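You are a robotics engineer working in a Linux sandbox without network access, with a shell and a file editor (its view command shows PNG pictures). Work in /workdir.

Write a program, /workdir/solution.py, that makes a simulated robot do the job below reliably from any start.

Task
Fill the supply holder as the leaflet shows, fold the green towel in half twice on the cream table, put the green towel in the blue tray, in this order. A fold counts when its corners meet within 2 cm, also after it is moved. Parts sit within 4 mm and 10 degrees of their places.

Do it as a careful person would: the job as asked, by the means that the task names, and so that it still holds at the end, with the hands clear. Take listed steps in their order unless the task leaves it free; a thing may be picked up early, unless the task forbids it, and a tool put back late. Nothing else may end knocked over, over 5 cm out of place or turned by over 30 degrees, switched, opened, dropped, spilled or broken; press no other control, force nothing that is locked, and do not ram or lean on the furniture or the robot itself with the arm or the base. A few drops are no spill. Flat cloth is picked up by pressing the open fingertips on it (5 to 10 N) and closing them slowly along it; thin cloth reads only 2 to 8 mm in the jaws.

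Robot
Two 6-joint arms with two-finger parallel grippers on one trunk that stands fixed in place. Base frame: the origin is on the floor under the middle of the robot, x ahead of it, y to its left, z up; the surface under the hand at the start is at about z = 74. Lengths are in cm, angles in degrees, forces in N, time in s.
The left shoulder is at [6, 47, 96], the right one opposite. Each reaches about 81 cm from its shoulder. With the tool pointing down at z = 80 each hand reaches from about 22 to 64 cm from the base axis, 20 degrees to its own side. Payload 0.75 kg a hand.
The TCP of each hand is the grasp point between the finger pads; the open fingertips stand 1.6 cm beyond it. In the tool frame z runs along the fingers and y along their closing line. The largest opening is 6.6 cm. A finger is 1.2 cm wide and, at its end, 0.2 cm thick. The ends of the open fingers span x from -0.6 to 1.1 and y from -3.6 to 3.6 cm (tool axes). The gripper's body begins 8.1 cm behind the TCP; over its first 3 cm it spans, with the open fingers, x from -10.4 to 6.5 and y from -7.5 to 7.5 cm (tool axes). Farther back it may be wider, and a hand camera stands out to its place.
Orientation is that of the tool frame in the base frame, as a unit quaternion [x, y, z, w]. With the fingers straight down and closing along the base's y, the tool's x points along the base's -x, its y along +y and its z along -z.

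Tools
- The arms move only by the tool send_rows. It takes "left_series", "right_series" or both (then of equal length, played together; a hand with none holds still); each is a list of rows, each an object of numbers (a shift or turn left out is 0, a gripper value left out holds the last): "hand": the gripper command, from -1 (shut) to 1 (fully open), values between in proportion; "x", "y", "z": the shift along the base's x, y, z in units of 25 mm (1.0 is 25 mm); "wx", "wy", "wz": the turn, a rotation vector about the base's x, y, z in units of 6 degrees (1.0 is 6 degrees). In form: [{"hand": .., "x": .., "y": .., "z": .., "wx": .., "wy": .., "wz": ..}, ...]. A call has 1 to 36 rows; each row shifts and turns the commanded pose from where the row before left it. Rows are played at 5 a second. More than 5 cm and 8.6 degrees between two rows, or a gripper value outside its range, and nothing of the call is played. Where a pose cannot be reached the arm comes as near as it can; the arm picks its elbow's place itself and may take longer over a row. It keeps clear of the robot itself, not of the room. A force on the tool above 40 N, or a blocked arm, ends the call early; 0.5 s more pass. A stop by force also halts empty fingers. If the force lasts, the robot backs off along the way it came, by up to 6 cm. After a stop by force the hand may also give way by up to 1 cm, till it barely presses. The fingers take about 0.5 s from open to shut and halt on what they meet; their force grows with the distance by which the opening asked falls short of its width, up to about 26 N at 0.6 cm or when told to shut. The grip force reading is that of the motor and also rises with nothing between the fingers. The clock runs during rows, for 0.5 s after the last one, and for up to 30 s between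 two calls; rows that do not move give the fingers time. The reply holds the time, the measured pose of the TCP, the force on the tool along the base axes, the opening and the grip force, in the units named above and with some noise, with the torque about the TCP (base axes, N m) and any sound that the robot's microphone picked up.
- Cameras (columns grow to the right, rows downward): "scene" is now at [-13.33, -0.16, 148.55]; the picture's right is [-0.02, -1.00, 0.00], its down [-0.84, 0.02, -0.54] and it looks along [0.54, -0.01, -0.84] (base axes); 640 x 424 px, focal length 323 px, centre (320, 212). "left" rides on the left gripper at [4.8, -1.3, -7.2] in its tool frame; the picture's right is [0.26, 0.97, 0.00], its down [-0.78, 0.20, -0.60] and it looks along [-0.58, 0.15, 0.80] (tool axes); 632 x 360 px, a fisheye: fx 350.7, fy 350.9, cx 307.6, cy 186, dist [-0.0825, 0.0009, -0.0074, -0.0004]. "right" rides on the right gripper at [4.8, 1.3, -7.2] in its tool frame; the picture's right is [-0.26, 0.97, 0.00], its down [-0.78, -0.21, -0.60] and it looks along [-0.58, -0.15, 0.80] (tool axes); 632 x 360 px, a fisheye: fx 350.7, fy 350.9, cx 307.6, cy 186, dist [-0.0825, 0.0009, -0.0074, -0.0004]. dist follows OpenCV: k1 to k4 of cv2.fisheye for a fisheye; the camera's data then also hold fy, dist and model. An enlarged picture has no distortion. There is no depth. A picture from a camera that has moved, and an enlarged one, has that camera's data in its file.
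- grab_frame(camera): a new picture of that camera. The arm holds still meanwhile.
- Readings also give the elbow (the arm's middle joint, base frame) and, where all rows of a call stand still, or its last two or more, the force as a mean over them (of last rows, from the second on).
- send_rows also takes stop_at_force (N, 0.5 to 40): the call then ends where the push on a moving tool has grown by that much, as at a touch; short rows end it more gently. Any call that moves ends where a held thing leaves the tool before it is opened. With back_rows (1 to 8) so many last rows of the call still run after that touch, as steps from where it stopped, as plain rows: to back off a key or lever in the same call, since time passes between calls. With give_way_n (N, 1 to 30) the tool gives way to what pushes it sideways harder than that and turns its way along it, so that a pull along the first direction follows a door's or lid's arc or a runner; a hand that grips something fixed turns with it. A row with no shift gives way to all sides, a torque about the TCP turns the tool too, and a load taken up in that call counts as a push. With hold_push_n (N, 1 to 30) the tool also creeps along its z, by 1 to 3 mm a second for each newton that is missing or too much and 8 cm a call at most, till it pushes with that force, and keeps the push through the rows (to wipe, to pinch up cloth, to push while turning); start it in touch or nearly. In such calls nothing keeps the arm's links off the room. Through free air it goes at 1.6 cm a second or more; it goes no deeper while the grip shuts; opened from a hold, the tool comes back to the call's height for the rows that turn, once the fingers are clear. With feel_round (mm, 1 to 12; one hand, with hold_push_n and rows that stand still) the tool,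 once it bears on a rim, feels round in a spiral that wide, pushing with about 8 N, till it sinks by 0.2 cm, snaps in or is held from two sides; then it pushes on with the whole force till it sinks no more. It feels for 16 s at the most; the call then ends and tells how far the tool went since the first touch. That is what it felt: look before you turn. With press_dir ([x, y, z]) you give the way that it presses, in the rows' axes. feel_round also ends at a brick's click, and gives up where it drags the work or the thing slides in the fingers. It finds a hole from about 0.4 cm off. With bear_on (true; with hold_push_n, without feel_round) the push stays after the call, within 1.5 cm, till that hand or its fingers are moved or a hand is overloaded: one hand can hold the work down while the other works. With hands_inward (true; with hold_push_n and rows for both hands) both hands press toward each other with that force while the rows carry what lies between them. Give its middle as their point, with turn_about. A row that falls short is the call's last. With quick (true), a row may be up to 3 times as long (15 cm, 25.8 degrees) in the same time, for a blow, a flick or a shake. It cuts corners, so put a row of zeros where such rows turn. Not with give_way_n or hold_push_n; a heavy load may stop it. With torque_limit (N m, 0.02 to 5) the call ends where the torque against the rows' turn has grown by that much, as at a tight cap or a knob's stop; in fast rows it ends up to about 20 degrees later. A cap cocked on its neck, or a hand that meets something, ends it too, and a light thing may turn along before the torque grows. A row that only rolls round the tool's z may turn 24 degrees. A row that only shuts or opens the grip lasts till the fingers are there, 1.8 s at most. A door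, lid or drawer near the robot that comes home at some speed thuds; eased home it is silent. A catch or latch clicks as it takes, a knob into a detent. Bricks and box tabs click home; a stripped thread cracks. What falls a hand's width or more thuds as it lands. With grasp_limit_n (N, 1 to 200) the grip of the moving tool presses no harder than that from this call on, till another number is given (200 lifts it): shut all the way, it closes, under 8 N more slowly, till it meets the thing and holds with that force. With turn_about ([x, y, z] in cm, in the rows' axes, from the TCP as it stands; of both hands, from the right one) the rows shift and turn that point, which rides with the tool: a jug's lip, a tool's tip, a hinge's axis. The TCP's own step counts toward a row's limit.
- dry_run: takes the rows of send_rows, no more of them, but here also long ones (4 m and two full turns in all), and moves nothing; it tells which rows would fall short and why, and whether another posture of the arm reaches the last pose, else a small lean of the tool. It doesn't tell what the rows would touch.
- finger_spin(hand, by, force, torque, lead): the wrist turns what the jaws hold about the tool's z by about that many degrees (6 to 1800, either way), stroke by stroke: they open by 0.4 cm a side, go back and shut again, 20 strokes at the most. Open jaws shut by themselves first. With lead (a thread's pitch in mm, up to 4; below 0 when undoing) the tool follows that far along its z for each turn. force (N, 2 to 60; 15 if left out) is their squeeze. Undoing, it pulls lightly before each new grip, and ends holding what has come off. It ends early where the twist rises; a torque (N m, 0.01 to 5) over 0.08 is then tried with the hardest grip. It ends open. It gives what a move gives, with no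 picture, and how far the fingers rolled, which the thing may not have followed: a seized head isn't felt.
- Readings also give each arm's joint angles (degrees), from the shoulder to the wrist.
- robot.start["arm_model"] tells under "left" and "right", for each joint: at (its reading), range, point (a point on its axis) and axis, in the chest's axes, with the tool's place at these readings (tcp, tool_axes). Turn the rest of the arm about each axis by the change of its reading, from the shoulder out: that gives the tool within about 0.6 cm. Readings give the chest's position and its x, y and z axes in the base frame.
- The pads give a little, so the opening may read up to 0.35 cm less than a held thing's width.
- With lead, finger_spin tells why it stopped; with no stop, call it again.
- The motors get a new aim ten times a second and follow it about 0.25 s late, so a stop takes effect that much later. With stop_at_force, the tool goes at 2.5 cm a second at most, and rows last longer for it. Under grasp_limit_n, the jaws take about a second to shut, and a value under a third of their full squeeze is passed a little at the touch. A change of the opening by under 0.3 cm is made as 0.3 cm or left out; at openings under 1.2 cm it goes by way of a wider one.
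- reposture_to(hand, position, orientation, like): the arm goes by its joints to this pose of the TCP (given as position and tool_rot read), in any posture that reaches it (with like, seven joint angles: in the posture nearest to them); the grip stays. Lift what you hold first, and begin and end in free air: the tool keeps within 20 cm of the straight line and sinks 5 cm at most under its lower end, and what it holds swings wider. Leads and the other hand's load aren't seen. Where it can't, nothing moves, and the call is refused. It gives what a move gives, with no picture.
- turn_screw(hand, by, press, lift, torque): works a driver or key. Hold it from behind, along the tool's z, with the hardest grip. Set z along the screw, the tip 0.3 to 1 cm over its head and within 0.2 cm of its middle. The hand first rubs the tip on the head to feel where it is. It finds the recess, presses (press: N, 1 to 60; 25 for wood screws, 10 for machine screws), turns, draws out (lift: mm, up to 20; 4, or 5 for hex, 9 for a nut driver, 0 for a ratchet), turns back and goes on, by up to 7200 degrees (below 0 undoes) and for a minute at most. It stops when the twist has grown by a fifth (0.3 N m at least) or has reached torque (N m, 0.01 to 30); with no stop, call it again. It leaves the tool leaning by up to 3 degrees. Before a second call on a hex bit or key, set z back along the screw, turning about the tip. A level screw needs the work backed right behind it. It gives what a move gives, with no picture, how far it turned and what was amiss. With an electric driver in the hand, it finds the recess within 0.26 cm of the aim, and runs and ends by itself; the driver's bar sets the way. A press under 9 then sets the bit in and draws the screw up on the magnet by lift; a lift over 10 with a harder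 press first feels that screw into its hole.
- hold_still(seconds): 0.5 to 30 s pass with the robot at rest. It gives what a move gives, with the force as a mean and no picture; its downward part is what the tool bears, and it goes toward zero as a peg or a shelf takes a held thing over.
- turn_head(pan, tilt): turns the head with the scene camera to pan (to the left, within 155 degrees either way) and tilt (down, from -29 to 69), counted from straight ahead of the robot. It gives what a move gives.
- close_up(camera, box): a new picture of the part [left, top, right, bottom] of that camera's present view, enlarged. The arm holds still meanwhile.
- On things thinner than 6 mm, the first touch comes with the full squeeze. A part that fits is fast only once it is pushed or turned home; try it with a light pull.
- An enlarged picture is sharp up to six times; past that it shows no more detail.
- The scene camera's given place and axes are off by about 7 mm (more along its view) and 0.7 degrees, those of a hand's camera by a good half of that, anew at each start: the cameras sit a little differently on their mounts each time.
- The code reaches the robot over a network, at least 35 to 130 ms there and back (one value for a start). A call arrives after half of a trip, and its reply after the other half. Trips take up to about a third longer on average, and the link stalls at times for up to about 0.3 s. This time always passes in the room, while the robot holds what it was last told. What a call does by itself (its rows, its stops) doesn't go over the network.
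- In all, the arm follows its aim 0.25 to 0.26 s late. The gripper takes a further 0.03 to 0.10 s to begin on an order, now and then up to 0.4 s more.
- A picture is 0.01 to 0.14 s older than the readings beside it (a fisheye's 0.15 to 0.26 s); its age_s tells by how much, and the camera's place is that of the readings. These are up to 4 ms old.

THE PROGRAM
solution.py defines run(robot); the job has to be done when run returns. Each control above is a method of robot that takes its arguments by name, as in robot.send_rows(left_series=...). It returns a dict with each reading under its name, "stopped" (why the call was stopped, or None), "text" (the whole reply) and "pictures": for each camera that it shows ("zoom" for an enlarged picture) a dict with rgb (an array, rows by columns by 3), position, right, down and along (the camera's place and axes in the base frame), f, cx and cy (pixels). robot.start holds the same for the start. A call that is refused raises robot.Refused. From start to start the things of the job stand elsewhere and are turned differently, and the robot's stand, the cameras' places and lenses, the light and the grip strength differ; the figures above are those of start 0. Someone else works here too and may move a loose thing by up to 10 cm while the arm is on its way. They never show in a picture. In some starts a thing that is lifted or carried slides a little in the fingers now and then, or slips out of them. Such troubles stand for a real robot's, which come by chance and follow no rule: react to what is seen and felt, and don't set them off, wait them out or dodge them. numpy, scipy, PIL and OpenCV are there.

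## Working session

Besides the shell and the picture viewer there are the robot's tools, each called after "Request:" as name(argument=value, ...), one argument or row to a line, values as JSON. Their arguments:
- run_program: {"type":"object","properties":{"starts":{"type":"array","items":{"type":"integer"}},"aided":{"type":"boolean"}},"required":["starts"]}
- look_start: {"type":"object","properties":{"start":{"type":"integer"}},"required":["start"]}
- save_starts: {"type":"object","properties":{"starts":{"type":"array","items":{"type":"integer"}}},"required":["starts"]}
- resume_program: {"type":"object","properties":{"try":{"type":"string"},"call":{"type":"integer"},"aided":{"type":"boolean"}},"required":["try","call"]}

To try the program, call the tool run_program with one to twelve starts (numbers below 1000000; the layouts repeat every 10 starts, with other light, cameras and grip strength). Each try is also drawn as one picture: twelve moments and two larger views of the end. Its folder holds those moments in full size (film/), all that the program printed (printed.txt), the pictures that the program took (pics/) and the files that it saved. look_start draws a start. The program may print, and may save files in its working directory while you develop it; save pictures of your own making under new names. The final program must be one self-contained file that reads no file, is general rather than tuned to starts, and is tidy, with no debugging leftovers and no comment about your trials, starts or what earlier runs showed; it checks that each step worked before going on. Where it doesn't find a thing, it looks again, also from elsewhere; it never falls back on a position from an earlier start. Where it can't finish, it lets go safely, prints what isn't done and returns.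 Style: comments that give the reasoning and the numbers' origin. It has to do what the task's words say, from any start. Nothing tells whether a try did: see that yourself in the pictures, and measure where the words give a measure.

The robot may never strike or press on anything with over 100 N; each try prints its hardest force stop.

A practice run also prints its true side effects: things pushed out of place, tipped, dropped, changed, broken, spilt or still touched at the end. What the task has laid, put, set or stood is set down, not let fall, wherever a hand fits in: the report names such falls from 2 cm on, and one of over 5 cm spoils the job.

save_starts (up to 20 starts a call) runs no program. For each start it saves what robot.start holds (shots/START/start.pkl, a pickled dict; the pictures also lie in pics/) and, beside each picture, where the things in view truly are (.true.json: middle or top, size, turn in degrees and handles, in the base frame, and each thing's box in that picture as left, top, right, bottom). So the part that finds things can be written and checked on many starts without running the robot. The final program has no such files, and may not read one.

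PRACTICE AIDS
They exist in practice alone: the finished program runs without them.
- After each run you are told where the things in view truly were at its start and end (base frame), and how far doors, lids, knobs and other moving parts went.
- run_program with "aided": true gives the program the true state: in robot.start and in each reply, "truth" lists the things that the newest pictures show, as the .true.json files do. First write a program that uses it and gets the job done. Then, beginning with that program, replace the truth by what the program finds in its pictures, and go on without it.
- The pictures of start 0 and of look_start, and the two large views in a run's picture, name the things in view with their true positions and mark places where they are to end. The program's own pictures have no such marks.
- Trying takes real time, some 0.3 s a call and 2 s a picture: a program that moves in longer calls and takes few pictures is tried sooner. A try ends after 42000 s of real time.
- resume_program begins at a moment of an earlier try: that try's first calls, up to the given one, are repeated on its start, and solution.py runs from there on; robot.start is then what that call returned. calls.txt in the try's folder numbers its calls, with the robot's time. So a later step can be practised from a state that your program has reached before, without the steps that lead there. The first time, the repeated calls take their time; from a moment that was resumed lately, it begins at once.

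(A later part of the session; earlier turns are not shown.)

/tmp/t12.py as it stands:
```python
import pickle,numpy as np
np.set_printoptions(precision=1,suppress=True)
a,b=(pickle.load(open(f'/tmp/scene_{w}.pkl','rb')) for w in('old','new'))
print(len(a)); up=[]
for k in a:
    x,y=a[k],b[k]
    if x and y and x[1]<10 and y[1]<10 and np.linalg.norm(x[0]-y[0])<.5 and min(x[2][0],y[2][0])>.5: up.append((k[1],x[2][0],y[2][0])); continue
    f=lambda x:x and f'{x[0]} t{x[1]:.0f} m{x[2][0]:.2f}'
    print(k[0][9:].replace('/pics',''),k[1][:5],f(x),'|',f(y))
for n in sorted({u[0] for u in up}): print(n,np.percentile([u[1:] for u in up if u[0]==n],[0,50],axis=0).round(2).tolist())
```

```bash
cd /workdir; cat dev/t12.py; python3 dev/t12.py 112 'drawn|squared|patted|END' | head -60; python3 dev/t12.py 113 'drawn|squared|patted|END' | head -60
```

```text
import glob,re,sys,numpy as np
def C(l):
    m=re.search(r'(\[[^\[\]]*\])\+(\[\[.*\]\]) max (\S+) top (\S+)',l); return (np.array(eval(m.group(2))),m.group(3),np.array(eval(m.group(1)))) if m else None
f=lambda c:' '.join('%4.1f'%v for v in c)
pat=sys.argv[2] if len(sys.argv)>2 else '.'
for d in sorted(glob.glob(f'runs/{sys.argv[1]}_*')):
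    L=open(d+'/log.txt').read().split('\n'); print(d[-3:],[l for l in L if 'VAR' in l][0][7:],[l[:80] for l in L if ('SETBACK' in l or 'TROUBLE' in l)] or '')
    seen=0
    for l in L:
        m=re.search(r'SNAP (\S+)|SEEN (folded twice)',l); c=m and C(l)
        if not c: continue
        n=m.group(1) or 'table'
        if n=='table': seen+=1
        if re.search(pat,n) and (n!='table' or seen==1): print(f'    {n:10s} y {f(c[0][:,1])} | x {f(c[0][:,0])} | z {f(c[0][:,2])} | z0 {c[2][2]-74:4.1f} y0 {c[2][1]:5.1f} = {c[1]}')
700  {'seq': ('tip', 'mid', 'len4', 'diag'), 'tray': 'len', 'over': -0.5} 
    drawn      y -0.5 -1.2 -0.3 | x -0.1 -0.7  0.5 | z  0.2  0.2 -0.2 | z0  0.7 y0 -17.4 = 1.6
    squared    y  0.0 -0.6  0.0 | x -0.1 -0.7  0.4 | z  0.3  0.3 -0.1 | z0  0.6 y0 -14.2 = 1.3
    patted     y  0.0 -0.5  0.0 | x  0.0 -0.6  0.4 | z  0.1  0.2 -0.2 | z0  0.7 y0 -14.2 = 1.2
    END        y  0.0 -0.7  0.4 | x  0.0  0.5  0.0 | z  0.2  0.3 -0.1 | z0  0.6 y0 -37.7 = 1.3
701  {'seq': ('diag', 'tip', 'acr', 'mid'), 'tray': 'len', 'over': -0.5} 
    drawn      y -0.5 -1.5 -0.8 | x  0.3 -0.3  0.5 | z  0.1  0.9 -0.2 | z0  0.7 y0 -17.1 = 1.8
    squared    y -0.5 -1.5 -0.8 | x  0.2 -0.6  0.4 | z  0.2  0.6 -0.1 | z0  0.6 y0 -15.1 = 1.7
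    patted     y -0.3 -1.4 -0.7 | x  0.3 -0.5  0.5 | z  0.1  0.5 -0.2 | z0  0.7 y0 -15.1 = 1.6
    END        y  0.2 -0.6  0.5 | x  0.3  1.3  0.6 | z  0.2  0.6 -0.1 | z0  0.6 y0 -38.7 = 1.6
702  {'seq': ('mid', 'len4', 'acr', 'len'), 'tray': 'len', 'over': -0.5} 
    drawn      y -6.7 -8.2 -0.9 | x -0.5 -0.6  0.4 | z  1.8  0.8 -0.2 | z0  0.7 y0 -17.9 = 8.3
    squared    y -6.0 -7.5 -0.3 | x -0.5 -0.6  0.4 | z  1.9  0.8 -0.1 | z0  0.6 y0 -15.2 = 7.6
    patted     y -5.9 -7.4 -0.3 | x -0.5 -0.6  0.5 | z  1.9  0.8 -0.1 | z0  0.6 y0 -15.2 = 7.5
    END        y -0.4 -0.5  0.5 | x  5.9  7.4  0.2 | z  2.0  0.8 -0.1 | z0  0.6 y0 -38.3 = 7.5
703  {'seq': ('tip', 'acr', 'diag', 'mid'), 'tray': 'acr', 'over': -0.5} 
    drawn      y -0.5 -1.0 -0.5 | x  0.0 -0.5  0.6 | z  0.2  1.2 -0.2 | z0  0.7 y0 -18.2 = 1.8
    squared    y  0.0 -0.2 -0.1 | x -0.2 -0.5  0.4 | z  0.2  1.2 -0.1 | z0  0.6 y0 -15.3 = 1.6
    patted     y  0.0 -0.2 -0.1 | x -0.1 -0.4  0.5 | z  0.1  0.8 -0.2 | z0  0.7 y0 -15.3 = 1.3
    END        y -0.1 -0.4  0.5 | x  0.0  0.1  0.0 | z  0.2  0.9 -0.1 | z0  0.6 y0 -37.0 = 1.3
704  {'seq': ('len', 'acr', 'mid', 'tip'), 'tray': 'len', 'over': -0.5} 
    drawn      y -2.7 -1.8 -0.2 | x  0.7 -1.4  0.6 | z  0.1 -0.2 -0.2 | z0  0.7 y0 -17.5 = 2.8
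    squared    y -2.4 -1.6  0.0 | x  0.7 -1.5  0.6 | z  0.1 -0.1 -0.2 | z0  0.7 y0 -15.7 = 2.6
    patted     y -2.3 -1.6  0.0 | x  0.7 -1.5  0.6 | z  0.1 -0.1 -0.2 | z0  0.7 y0 -15.7 = 2.6
    END        y  0.7 -1.5  0.6 | x  2.3  1.5  0.0 | z  0.2  0.0 -0.1 | z0  0.6 y0 -39.5 = 2.6
705  {'seq': ('tip', 'len4', 'acr', 'diag'), 'tray': 'diag', 'over': -0.5} 
    drawn      y -2.1 -2.7 -0.3 | x -0.1 -0.6  0.5 | z  0.3  0.6 -0.2 | z0  0.7 y0 -15.4 = 2.8
    squared    y -1.4 -1.9  0.0 | x -0.1 -0.6  0.5 | z  0.6  0.8 -0.2 | z0  0.7 y0 -14.2 = 2.4
    patted     y -1.4 -1.9  0.0 | x  0.1 -0.4  0.6 | z  0.3  0.6 -0.2 | z0  0.7 y0 -14.2 = 2.3
    END        y  0.0 -0.5  0.6 | x  1.4  1.9  0.0 | z  0.4  0.8 -0.1 | z0  0.6 y0 -38.6 = 2.4
706  {'seq': ('mid', 'acr', 'tip', 'len'), 'tray': 'len', 'over': -0.5} 
    drawn      y -0.7 -1.3 -0.4 | x  0.3  0.2  0.3 | z  0.1  1.4 -0.2 | z0  0.7 y0 -18.6 = 1.9
    squared    y -0.1 -0.7  0.0 | x  0.3  0.1  0.2 | z  0.1  1.0 -0.2 | z0  0.7 y0 -17.5 = 1.4
    patted     y -0.1 -0.7  0.0 | x  0.3  0.2  0.2 | z  0.2  1.0 -0.1 | z0  0.6 y0 -17.5 = 1.3
    END        y  0.4  0.2  0.3 | x  0.1  0.7  0.0 | z  0.2  1.1 -0.1 | z0  0.6 y0 -38.4 = 1.4
707  {'seq': ('acr', 'diag', 'tip', 'len4'), 'tray': 'diag', 'over': -0.5} 
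    drawn      y -0.6 -0.7  0.0 | x  0.4  0.4  1.1 | z  0.3  1.2 -0.1 | z0  0.6 y0 -17.8 = 1.6
    squared    y -0.3 -0.3 -0.1 | x  0.4  0.4  1.0 | z  0.3  1.0 -0.1 | z0  0.6 y0 -15.1 = 1.3
    patted     y -0.4 -0.3 -0.1 | x  0.4  0.3  0.9 | z  0.3  0.9 -0.1 | z0  0.6 y0 -15.1 = 1.2
    END        y  0.4  0.4  1.0 | x  0.3  0.3  0.0 | z  0.2  0.9 -0.2 | z0  0.7 y0 -39.8 = 1.3
708  {'seq': ('len', 'len4', 'diag', 'mid'), 'tray': 'diag', 'over': -0.5} 
    drawn      y -0.7 -1.4 -0.8 | x -0.1 -0.6  0.2 | z  0.2  1.0 -0.2 | z0  0.7 y0 -18.9 = 1.8
    squared    y  0.0 -0.8 -0.3 | x -0.1 -0.6  0.2 | z  0.2  1.0 -0.1 | z0  0.6 y0 -16.5 = 1.4
    patted     y  0.0 -0.8 -0.2 | x  0.0 -0.6  0.3 | z  0.2  0.8 -0.2 | z0  0.7 y0 -16.5 = 1.5
    END        y  0.0 -0.5  0.3 | x  0.0  0.8  0.2 | z  0.2  0.9 -0.1 | z0  0.6 y0 -38.2 = 1.4
709  {'seq': ('acr', 'diag', 'len4', 'mid'), 'tray': 'diag', 'over': -0.5} 
    drawn      y -0.8 -1.6 -0.9 | x  0.0 -0.6  0.2 | z  0.1  1.2 -0.2 | z0  0.7 y0 -18.4 = 2.1
    squared    y -0.4 -1.1 -0.6 | x  0.0 -0.6  0.2 | z  0.3  1.0 -0.1 | z0  0.6 y0 -16.1 = 1.6
    patted     y -0.3 -1.1 -0.5 | x  0.0 -0.7  0.2 | z  0.2  0.9 -0.2 | z0  0.7 y0 -16.1 = 1.6
    END        y -0.1 -0.7  0.2 | x  0.3  1.1  0.5 | z  0.3  1.0 -0.1 | z0  0.6 y0 -36.8 = 1.6
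712  {'seq': ('acr', 'mid', 'len', 'tip'), 'tray': 'len', 'over': -0.5} 
    drawn      y -0.4 -1.4 -0.6 | x  0.5  0.1  0.4 | z  0.1  1.2 -0.2 | z0  0.7 y0 -19.1 = 1.8
    squared    y -0.1 -0.9 -0.3 | x  0.5  0.0  0.4 | z  0.2  1.1 -0.1 | z0  0.6 y0 -15.1 = 1.4
    patted     y  0.0 -0.9 -0.2 | x  0.6  0.1  0.5 | z  0.2  1.0 -0.1 | z0  0.6 y0 -15.1 = 1.4
    END        y  0.6  0.1  0.5 | x  0.0  0.9  0.2 | z  0.2  1.1 -0.1 | z0  0.6 y0 -38.1 = 1.4
717  {'seq': ('tip', 'len4', 'acr', 'mid'), 'tray': 'len', 'over': -0.5} 
    drawn      y -0.7 -1.3 -1.1 | x  0.2  0.1  0.5 | z  0.1  1.1 -0.2 | z0  0.7 y0 -17.2 = 1.7
    squared    y -0.1 -0.7 -0.6 | x  0.2  0.0  0.4 | z  0.2  1.2 -0.1 | z0  0.6 y0 -14.9 = 1.4
    patted     y -0.1 -0.7 -0.6 | x  0.2  0.0  0.4 | z  0.2  1.0 -0.1 | z0  0.6 y0 -14.9 = 1.2
    END        y  0.2  0.1  0.5 | x  0.0  0.6  0.4 | z  0.2  1.1 -0.1 | z0  0.6 y0 -38.3 = 1.3
720  {'mode': 'guard', 'gin': 3.0, 'gz': 3.2} 
    drawn      y -1.0 -1.7 -0.8 | x  0.0 -0.2  0.2 | z  0.1  1.1 -0.2 | z0  0.7 y0 -14.7 = 2.0
    squared    y -0.4 -1.1 -0.4 | x  0.0 -0.3  0.2 | z  0.3  1.2 -0.1 | z0  0.6 y0 -13.0 = 1.7
    patted     y -0.4 -1.1 -0.4 | x  0.2 -0.2  0.3 | z  0.2  1.0 -0.2 | z0  0.7 y0 -13.0 = 1.5
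    END        y  0.2 -0.1  0.4 | x  0.4  1.1  0.3 | z  0.3  1.1 -0.1 | z0  0.6 y0 -38.7 = 1.6
721  {'mode': 'guard', 'gin': 3.0, 'gz': 2.5} 
    drawn      y -0.5 -1.4 -1.0 | x  0.1 -0.4  0.3 | z  0.1  1.0 -0.2 | z0  0.7 y0 -17.4 = 1.8
    squared    y  0.0 -0.6 -0.4 | x  0.0 -0.4  0.1 | z  0.2  1.2 -0.1 | z0  0.6 y0 -15.1 = 1.4
    patted     y  0.0 -0.5 -0.4 | x  0.1 -0.3  0.2 | z  0.6  1.1 -0.1 | z0  0.6 y0 -15.1 = 1.3
    END        y  0.1 -0.3  0.2 | x  0.0  0.6  0.4 | z  0.3  1.0 -0.1 | z0  0.6 y0 -38.2 = 1.2
722  {'mode': 'guard', 'gin': 3.0, 'gz': 2.5} 
    drawn      y -0.6 -1.1 -1.2 | x -0.2 -0.5  0.4 | z  0.2  1.1 -0.2 | z0  0.7 y0 -17.7 = 1.6
    squared    y  0.0 -0.4 -0.7 | x -0.3 -0.6  0.3 | z  0.3  1.2 -0.1 | z0  0.6 y0 -15.8 = 1.6
    patted     y  0.0 -0.3 -0.7 | x -0.2 -0.5  0.5 | z  0.1  0.8 -0.2 | z0  0.7 y0 -15.8 = 1.5
    END        y -0.1 -0.4  0.5 | x  0.0  0.4  0.7 | z  0.1  1.0 -0.1 | z0  0.6 y0 -38.8 = 1.5
723  {'mode': 'guard', 'gin': 3.0, 'gz': 3.2} 
    drawn      y -0.5 -1.3 -0.3 | x  0.1 -0.4  0.8 | z  0.2  0.9 -0.2 | z0  0.7 y0 -17.7 = 1.9
    squared    y  0.0 -0.3  0.0 | x -0.2 -0.6  0.5 | z  0.3  0.9 -0.1 | z0  0.6 y0 -14.4 = 1.5
    patted     y  0.0 -0.3  0.0 | x  0.0 -0.6  0.6 | z  0.5  0.8 -0.2 | z0  0.7 y0 -14.4 = 1.6
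    END        y  0.0 -0.4  0.7 | x  0.0  0.4  0.1 | z  0.5  0.9 -0.1 | z0  0.6 y0 -37.8 = 1.5
724  {'mode': 'guard', 'gin': 3.0, 'gz': 3.2} 
    drawn      y -1.0 -1.9 -0.2 | x  0.2 -0.4  0.5 | z  0.2  1.0 -0.2 | z0  0.7 y0 -17.4 = 2.3
    squared    y -0.9 -1.8 -0.1 | x  0.1 -0.5  0.5 | z  0.2  1.0 -0.2 | z0  0.7 y0 -16.2 = 2.3
    patted     y -0.8 -1.7 -0.1 | x  0.2 -0.4  0.6 | z  0.2  0.9 -0.2 | z0  0.7 y0 -16.2 = 2.2
    END        y  0.2 -0.5  0.5 | x  0.8  1.7  0.1 | z  0.3  1.0 -0.1 | z0  0.6 y0 -38.5 = 2.2
725  {'mode': 'guard', 'gin': 3.0, 'gz': 3.2} 
    drawn      y -0.7 -1.6 -0.6 | x  0.2 -0.5  0.4 | z  0.1  1.2 -0.2 | z0  0.7 y0 -18.6 = 2.1
    squared    y  0.0 -0.6  0.0 | x  0.0 -0.6  0.2 | z  0.2  1.1 -0.1 | z0  0.6 y0 -15.0 = 1.6
    patted     y  0.0 -0.5  0.0 | x  0.1 -0.5  0.3 | z  0.2  0.9 -0.2 | z0  0.7 y0 -15.0 = 1.4
    END        y  0.1 -0.5  0.3 | x  0.0  0.5  0.0 | z  0.2  1.0 -0.1 | z0  0.6 y0 -37.8 = 1.4
726  {'mode': 'fast', 'gin': 3.0, 'gz': 3.2} 
    drawn      y -0.1 -1.8 -1.2 | x  1.4 -0.2  0.5 | z  0.2  1.1 -0.1 | z0  0.6 y0 -17.0 = 2.5
    squared    y  0.0 -0.8 -0.2 | x  1.6  0.0  0.5 | z  0.2  1.7  0.0 | z0  0.5 y0 -15.6 = 2.3
    patted     y  0.0 -0.4 -0.1 | x  1.5  0.4  0.5 | z  0.2  2.3 -0.1 | z0  0.6 y0 -15.6 = 2.4
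    END        y  1.2  0.0  0.4 | x  0.0  0.8  0.1 | z  0.1  2.2 -0.1 | z0  0.6 y0 -38.3 = 2.5
727  {'mode': 'guard', 'gin': 3.0, 'gz': 3.2} 
    drawn      y -0.5 -1.4 -0.6 | x  0.1 -0.2  0.5 | z  0.1  1.4 -0.2 | z0  0.7 y0 -16.7 = 2.0
    squared    y -0.1 -0.5 -0.1 | x  0.0 -0.3  0.3 | z  0.3  1.5 -0.1 | z0  0.6 y0 -14.7 = 1.8
    patted     y  0.0 -0.3  0.0 | x  0.2 -0.2  0.4 | z  0.2  1.0 -0.2 | z0  0.7 y0 -14.8 = 1.4
    END        y  0.2 -0.2  0.4 | x  0.1  0.4  0.1 | z  0.3  1.1 -0.1 | z0  0.6 y0 -37.3 = 1.4
728  {'mode': 'guard', 'gin': 3.0, 'gz': 2.5} 
    drawn      y -0.8 -1.5 -1.6 | x  0.1  0.0  0.0 | z  0.2  1.6 -0.1 | z0  0.6 y0 -17.3 = 2.2
    squared    y -0.1 -0.8 -0.8 | x  0.1  0.1  0.0 | z  1.1  1.8  0.0 | z0  0.5 y0 -15.2 = 2.0
    patted     y  0.0 -0.6 -0.9 | x  0.2  0.1  0.1 | z  0.6  1.3  0.0 | z0  0.5 y0 -15.2 = 1.4
    END        y  0.2  0.2  0.1 | x  0.1  0.6  0.8 | z  0.6  1.4  0.0 | z0  0.5 y0 -38.4 = 1.5
729  {'mode': 'guard', 'gin': 3.0, 'gz': 2.5} 
    drawn      y -0.5 -1.3 -0.6 | x  0.4  0.1  0.3 | z  0.1  1.3 -0.2 | z0  0.7 y0 -19.8 = 1.8
    squared    y  0.0 -0.5  0.0 | x  0.2  0.0  0.2 | z  0.2  1.3 -0.1 | z0  0.6 y0 -15.8 = 1.5
    patted     y  0.0 -0.4  0.0 | x  0.3  0.1  0.3 | z  0.2  1.3 -0.1 | z0  0.6 y0 -15.8 = 1.5
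    END        y  0.3  0.1  0.3 | x  0.0  0.5  0.0 | z  0.2  1.3 -0.1 | z0  0.6 y0 -36.9 = 1.5
732  {'mode': 'guard', 'gin': 3.0, 'gz': 3.2} ['[127] SETBACK the towel is not in the fingers', '[196] SETBACK the towel is not in the fingers', '[313] SETBACK the arm does not get through with the towel', '[328] TROUBLE the arm does not get through with the towel']
737  {'mode': 'guard', 'gin': 3.0, 'gz': 3.2} ['[535] SETBACK the towel has been moved']
    drawn      y -0.4 -2.0 -0.5 | x  0.2 -0.8  0.6 | z  0.2  1.3 -0.2 | z0  0.7 y0 -18.1 = 2.5
    squared    y  0.0 -1.3  0.0 | x  0.0 -0.9  0.4 | z  0.3  1.4 -0.1 | z0  0.6 y0 -15.3 = 2.4
    patted     y  0.0 -1.1  0.0 | x  0.1 -0.8  0.5 | z  0.2  1.1 -0.2 | z0  0.7 y0 -15.3 = 2.1
    END        y  0.0 -0.9  0.5 | x  0.0  1.2  0.1 | z  0.2  1.2 -0.1 | z0  0.6 y0 -37.3 = 2.2
```

```bash
cd /workdir; ls runs/111_start652 runs/111_start652/film; cat runs/111_start652/printed.txt | head -30; ls runs/111_start652/pics | tail -30
```

```text
runs/111_start652:
calls.txt
film
film.png
pics
printed.txt
solution.py

runs/111_start652/film:
00_0s.png
01_24s.png
02_53s.png
03_75s.png
04_98s.png
05_123s.png
06_163s.png
07_203s.png
08_253s.png
09_318s.png
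10_419s.png
11_498s.png
All done.
360_zoom.json
360_zoom.png
361_zoom.json
361_zoom.png
362_zoom.json
362_zoom.png
363_zoom.json
363_zoom.png
370_zoom.json
370_zoom.png
371_zoom.json
371_zoom.png
374_right.json
374_right.png
377_right.json
377_right.png
378_zoom.json
378_zoom.png
384_zoom.json
384_zoom.png
385_zoom.json
385_zoom.png
388_zoom.json
388_zoom.png
389_zoom.json
389_zoom.png
390_zoom.json
390_zoom.png
391_zoom.json
391_zoom.png
```

```bash
cd /workdir; for s in 652 657 662; do ls runs/111_start$s/pics/*zoom.png | tail -22 | xargs -n1 basename | tr '\n' ' '; echo; done; tail -50 runs/111_start652/calls.txt | cut -c1-200; cat mont.py; cat dev/mm.py
```

```text
312_zoom.png 313_zoom.png 314_zoom.png 322_zoom.png 331_zoom.png 339_zoom.png 350_zoom.png 351_zoom.png 352_zoom.png 360_zoom.png 361_zoom.png 362_zoom.png 363_zoom.png 370_zoom.png 371_zoom.png 378_zoom.png 384_zoom.png 385_zoom.png 388_zoom.png 389_zoom.png 390_zoom.png 391_zoom.png 
376_zoom.png 386_zoom.png 394_zoom.png 405_zoom.png 406_zoom.png 407_zoom.png 416_zoom.png 417_zoom.png 418_zoom.png 426_zoom.png 427_zoom.png 428_zoom.png 429_zoom.png 436_zoom.png 437_zoom.png 444_zoom.png 450_zoom.png 451_zoom.png 453_zoom.png 454_zoom.png 455_zoom.png 456_zoom.png 
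317_zoom.png 318_zoom.png 319_zoom.png 327_zoom.png 339_zoom.png 347_zoom.png 358_zoom.png 359_zoom.png 360_zoom.png 368_zoom.png 369_zoom.png 370_zoom.png 371_zoom.png 378_zoom.png 379_zoom.png 386_zoom.png 392_zoom.png 393_zoom.png 396_zoom.png 397_zoom.png 398_zoom.png 399_zoom.png 
297 425.2 s close_up
298 429.2 s send_rows
299 430.2 s send_rows
300 431.5 s send_rows
301 432.9 s send_rows
302 434.7 s send_rows
303 436.5 s send_rows
304 440.8 s send_rows
305 447.0 s send_rows
306 449.8 s send_rows
307 449.9 s close_up
308 450.1 s close_up
309 450.4 s close_up
310 452.8 s send_rows
311 454.1 s send_rows
312 455.1 s send_rows
313 456.9 s send_rows
314 458.7 s send_rows
315 461.0 s send_rows
316 463.9 s send_rows
317 464.0 s close_up
318 464.2 s close_up
319 464.5 s close_up
320 464.7 s close_up
321 467.9 s send_rows
322 469.5 s send_rows
323 471.3 s send_rows
324 472.7 s send_rows
325 475.6 s send_rows
326 475.7 s close_up
327 475.9 s close_up
328 478.2 s send_rows
329 479.3 s hold_still
330 479.4 s grab_frame
331 480.7 s send_rows
332 481.8 s hold_still
333 482.0 s grab_frame
334 482.1 s close_up
335 483.8 s send_rows
336 485.2 s send_rows
337 490.3 s send_rows
338 491.7 s send_rows
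339 495.1 s send_rows
340 495.3 s close_up
341 495.4 s close_up
342 497.5 s send_rows
343 497.6 s close_up
344 497.8 s close_up
345 498.1 s close_up
346 498.3 s close_up
import sys
from PIL import Image, ImageDraw
def mont(files,out,cols=2,scale=1.0,label=True):
    ims=[Image.open(f).convert('RGB') for f in files]
    ims=[i.resize((int(i.width*scale),int(i.height*scale)),Image.LANCZOS) for i in ims]
    w=max(i.width for i in ims);h=max(i.height for i in ims)
    rows=(len(ims)+cols-1)//cols
    m=Image.new('RGB',(w*cols,h*rows))
    for k,i in enumerate(ims):
        if label: ImageDraw.Draw(i).text((3,3),'/'.join(files[k].replace('/pics','').split('/')[-2:]),fill=(255,0,255))
        m.paste(i,(k%cols*w,k//cols*h))
    m.save(out)
if __name__=='__main__':
    mont(sys.argv[4:],sys.argv[1],int(sys.argv[2]),float(sys.argv[3]))
import re,sys,glob
sys.path.insert(0,'/workdir')
from mont import mont
# mm.py RUN starts(comma or all) names(comma) scale
n,starts,names=sys.argv[1],sys.argv[2],sys.argv[3].split(',')
F=[]
for d in sorted(glob.glob(f'/workdir/runs/{n}_*')):
    if starts!='all' and d[-3:] not in starts.split(','): continue
    L=open(d+'/log.txt').read()
    for k in names:
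        m=re.findall(rf'SNAP {k} (\d+)',L)
        F.append(d+'/k%03d.jpg'%int(m[-1] if m else 1))
mont(F,'/tmp/m.jpg',len(names) if len(names)>2 else 4,float(sys.argv[4]))
```

```bash
cd /workdir; python3 mont.py /tmp/m.jpg 3 0.8 runs/111_start652/pics/{352,362,363,371}_zoom.png runs/111_start657/pics/{418,428,429,437}_zoom.png runs/111_start662/pics/{360,370,371,379}_zoom.png; python3 -c "
from PIL import Image; print(Image.open('/tmp/m.jpg').size)"
```

```text
(1536, 1356)
```

View /tmp/m.jpg

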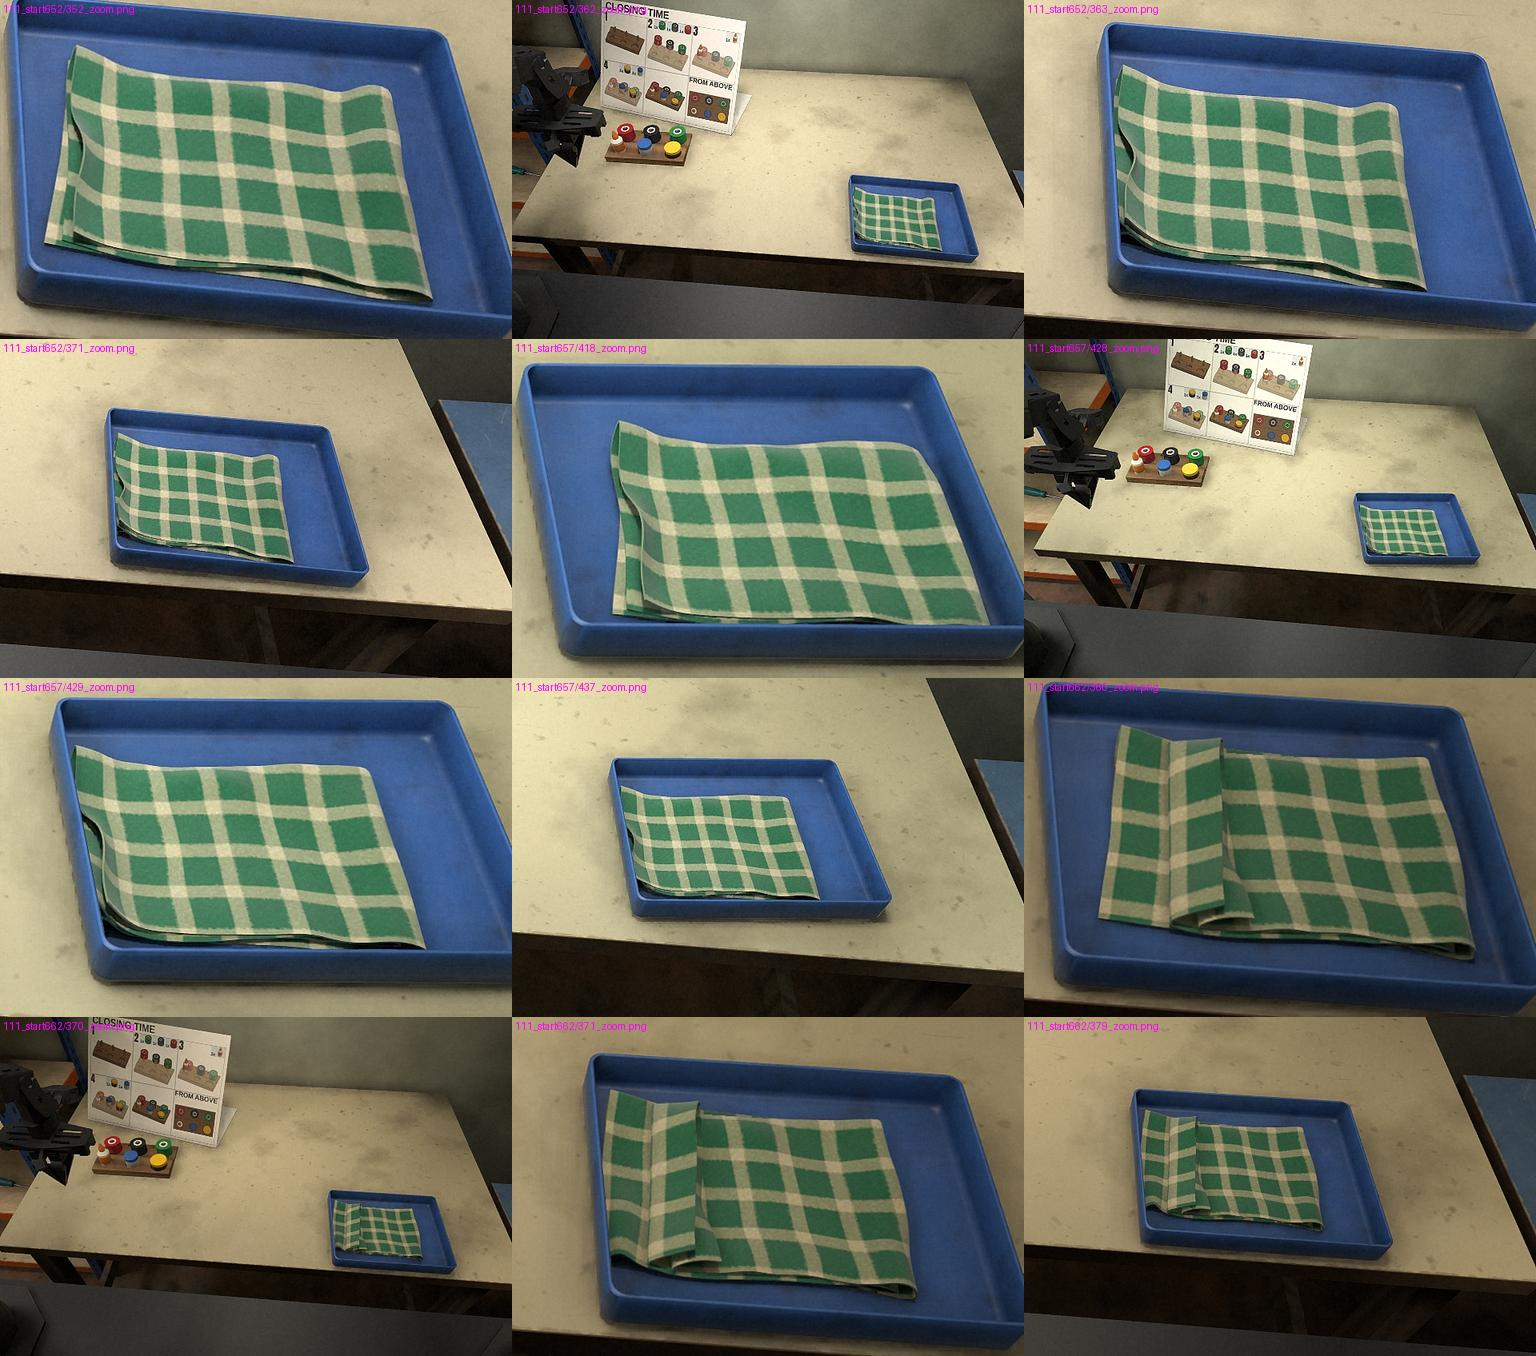

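```bash
cd /workdir; cat src/10_geometry.py | sed -n 1,142p; grep -n "class Towel" -A62 src/*.py | cut -d- -f3- | cut -c1-130
```

```text
"""Fill the supply holder as the leaflet shows, fold the towel twice, and put it in the tray.

The scene camera finds the things, by their colours and known shapes. The arms' readings are off by up to some
centimetres at the fingertips, so each hand's camera measures its arm's error against those same things and
steers the last part of every grasp and fit. Lengths are in cm, angles in degrees, forces in N.
"""
import copy
import itertools

import cv2
import numpy as np
from scipy.optimize import least_squares, linear_sum_assignment
from scipy.spatial.transform import Rotation

TABLE = 74.0                       # height of the table top (task text)
AHEAD, LEFT, UP = np.eye(3)
DOWN = np.diag([-1.0, 1.0, -1.0])  # fingers straight down, closing along y
TIP = 1.6                          # open fingertips beyond the TCP (task text)
FULL = 6.6                         # the largest opening (task text)


class Trouble(Exception):
    """A step did not work."""


class Setback(Trouble):
    """An attempt did not work, but may be made again."""


# ---------------------------------------------------------------- geometry

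def rot(degrees):
    """Rotation matrix of a rotation vector in degrees."""
    return Rotation.from_rotvec(np.asarray(degrees, float), degrees=True).as_matrix()


def rotvec(matrix):
    return Rotation.from_matrix(matrix).as_rotvec(degrees=True)


def unit(v):
    v = np.asarray(v, float)
    return v / (np.linalg.norm(v, axis=-1, keepdims=True) + 1e-12)


def norm(v):
    return np.linalg.norm(v, axis=-1)


def heading(v):
    return np.degrees(np.arctan2(v[1], v[0]))


def at(xy, z):
    """The point(s) xy at height z."""
    xy = np.asarray(xy, float)[..., :2]
    return np.concatenate([xy, np.full(xy.shape[:-1] + (1,), float(z))], axis=-1)


def sample(image, uv, outside=0):
    """Bilinear look-up of an image at an array of pixel places."""
    flat = np.nan_to_num(np.asarray(uv, np.float32).reshape(-1, 2), nan=-9).clip(-9, 30000)
    rows = np.pad(flat, ((0, -len(flat) % 1024), (0, 0))).reshape(-1, 1024, 2)  # remap limits its width
    out = cv2.remap(image, rows, None, cv2.INTER_LINEAR, borderValue=(outside,) * 3)
    return out.reshape((-1,) + image.shape[2:])[:len(flat)].reshape(np.shape(uv)[:-1] + image.shape[2:])


def blur(image, sigma):
    return cv2.GaussianBlur(image.astype(np.float32), (0, 0), sigma)


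def disc(radius):
    size = 2 * int(round(radius)) + 1
    return cv2.getStructuringElement(cv2.MORPH_ELLIPSE, (size, size))


class View:
    """A picture with its camera (pinhole or fisheye)."""

    def __init__(self, picture):
        self.rgb = np.ascontiguousarray(picture["rgb"], np.uint8)
        self.pos = np.array(picture["position"], float)
        u, _, vt = np.linalg.svd(np.column_stack([picture[k] for k in ("right", "down", "along")]))
        self.axes = u @ vt
        self.focal = np.array([picture["f"], picture.get("fy", picture["f"])], float)
        self.centre = np.array([picture["cx"], picture["cy"]], float)
        self.size = np.array(self.rgb.shape[1::-1])
        self.dist = np.array(picture["dist"], float) if picture.get("model") == "fisheye" else None
        self.maps = {}  # colour maps, made when first needed

    def _bend(self, angle):
        return angle * (1 + sum(k * angle ** (2 * i + 2) for i, k in enumerate(self.dist)))

    def project(self, points):
        c = (np.asarray(points, float) - self.pos) @ self.axes
        if self.dist is None:
            return self.centre + self.focal * c[..., :2] / np.maximum(c[..., 2:], 1e-3)
        r = norm(c[..., :2])[..., None] + 1e-9
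        angle = np.minimum(np.arctan2(r, c[..., 2:]), 1.3)  # the lens model folds back beyond this
        return self.centre + self.focal * c[..., :2] * self._bend(angle) / r

    def rays(self, uv):
        m = (np.asarray(uv, float) - self.centre) / self.focal
        if self.dist is None:
            return unit(at(m, 1)) @ self.axes.T
        r = norm(m)[..., None] + 1e-9
        angles = np.linspace(0, 1.3, 400)
        angle = np.interp(r, self._bend(angles), angles)
        return np.concatenate([m / r * np.sin(angle), np.cos(angle)], axis=-1) @ self.axes.T

    def on_plane(self, uv, z):
        """Where the pixels' rays meet the level plane at height z."""
        d = self.rays(uv)
        return self.pos + d * (z - self.pos[2]) / np.minimum(d[..., 2:], -1e-3)

    def inside(self, uv, margin=0):
        return np.all((uv >= margin) & (uv <= self.size - 1 - margin), axis=-1)

    def moved(self, change, pivot):
        """This view with its camera turned about pivot (change[:3], degrees) and shifted (change[3:])."""
        view, turn = copy.copy(self), rot(change[:3])
        view.axes = turn @ self.axes
        view.pos = pivot + turn @ (self.pos - pivot) + change[3:]
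        return view


class Plan:
    """A square grid over a level rectangle, for looking at the table straight from above."""

    def __init__(self, low, high, cell, z):
        self.low, self.cell, self.z = np.array(low, float)[:2], cell, z
        self.shape = tuple(np.ceil((np.array(high)[:2] - self.low) / cell).astype(int))[::-1]
        self.points = self.place(np.dstack(np.meshgrid(np.arange(self.shape[1]), np.arange(self.shape[0]))))

    def place(self, ij):
        return at(self.low + np.asarray(ij) * self.cell, self.z)

    def index(self, points):
        return (np.asarray(points)[..., :2] - self.low) / self.cell

    def draw(self, view, image):
        return sample(image, view.project(self.points))
src/40_survey.py:135:class Towel:
    """The towel as a scene picture shows it from above: its green pattern, its outline, and the outline's
    corners (near left, near right, far right, far left)."""

    def __init__(self, view, rough):
        self.view, self.plan = view, Plan(rough.min(0) - 12, rough.max(0) + 12, 0.1, TABLE + 0.1)
        self.pattern = self.plan.draw(view, greenness(view.rgb))
        patches = blobs(self.pattern > 0.05, close=10, least=10 / self.plan.cell ** 2)
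        if not patches:
            raise Setback("the towel is not where it should be")
        checks = filled(patches[0], self.plan.shape)
        # Its pale stripes reach up to 0.7 cm beyond the green checks, and are a tenth greener than the table.
        top = blur(self.plan.draw(view, view.rgb), 0.8) + 2
        tint = np.log(top[..., 1] / top[..., 0])
        bare = self.plan.draw(view, colour_map(view, "cream")) * (1 - cv2.dilate(checks, disc(9)))
        tint -= blur(tint * bare, 20) / (blur(bare, 20) + 1e-6)
        cloth = checks | (tint > 0.06) & (top.min(2) > 30) & cv2.dilate(checks, disc(7))
        self.outline = self.plan.place(blobs(cv2.morphologyEx(cloth, cv2.MORPH_OPEN, disc(1)), close=10)[0])
        self.middle = (self.outline.min(0) + self.outline.max(0)) / 2
        angle = cv2.minAreaRect(self.outline[:, :2].astype(np.float32))[2]
        self.axes = rot([0, 0, (angle + 45) % 90 - 45])
        ways = np.array([[-1, 1, 0], [-1, -1, 0], [1, -1, 0], [1, 1, 0]]) @ self.axes.T
        self.corners = self.outline[np.argmax(self.outline @ ways.T, axis=0)]
        self.size = np.ptp(np.percentile(self.outline @ self.axes, [8, 92], axis=0), axis=0)[:2]

    def edge(self, point, way, half=1.2):
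        """Where a path 2 * half wide through point, going that way, leaves the towel."""
        offsets = self.outline - at(point, self.plan.z)
        along = offsets[np.abs(offsets @ np.cross(UP, way)) < half] @ way
        if not len(along):
            raise Setback("the towel lies out of shape")
        return at(point, TABLE) + way * along.max()


def find_towel(rig, overview):
    plan = Plan(*WORK_AREA, 0.3, TABLE)
    for contour in blobs(plan.draw(overview, colour_map(overview, "green")) > 0.4, close=4, least=60 / 0.09)[:1]:
        rough = plan.place(contour)
        return Towel(rig.zoom(block(rough.min(0) - [3, 3, 0], rough.max(0) + [3, 3, 2])), rough)
    return None


def look_for(rig, finder, what, overview=None):
    """Run a finder on a picture of the table; failing that, clear the view and try with the head turned."""
    found = finder(rig, overview or rig.zoom(OVERVIEW))
    for head in HEAD_VIEWS if found is None else ():
        rig.park()
        rig.aim_head(*head)
        found = finder(rig, rig.zoom(OVERVIEW))
        if found is not None:
            if head != HEAD_VIEWS[0]:
                rig.aim_head(*HEAD_VIEWS[0])
            break
    if found is None:
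        raise Trouble(f"cannot find {what}")
    return found


def level_scene(rig, holder, tray, eye):
    """Correct the scene camera, along its view and about the forward axis, so that both things stand on the table."""
    places = np.array([holder.world([Holder.DEPTH / 2, 0, 0]), tray.pos])
    along = unit(SCENE_PIVOT - eye)
    slopes = np.c_[np.radians(places[:, 1] - SCENE_PIVOT[1]), [along[2]] * 2]
```

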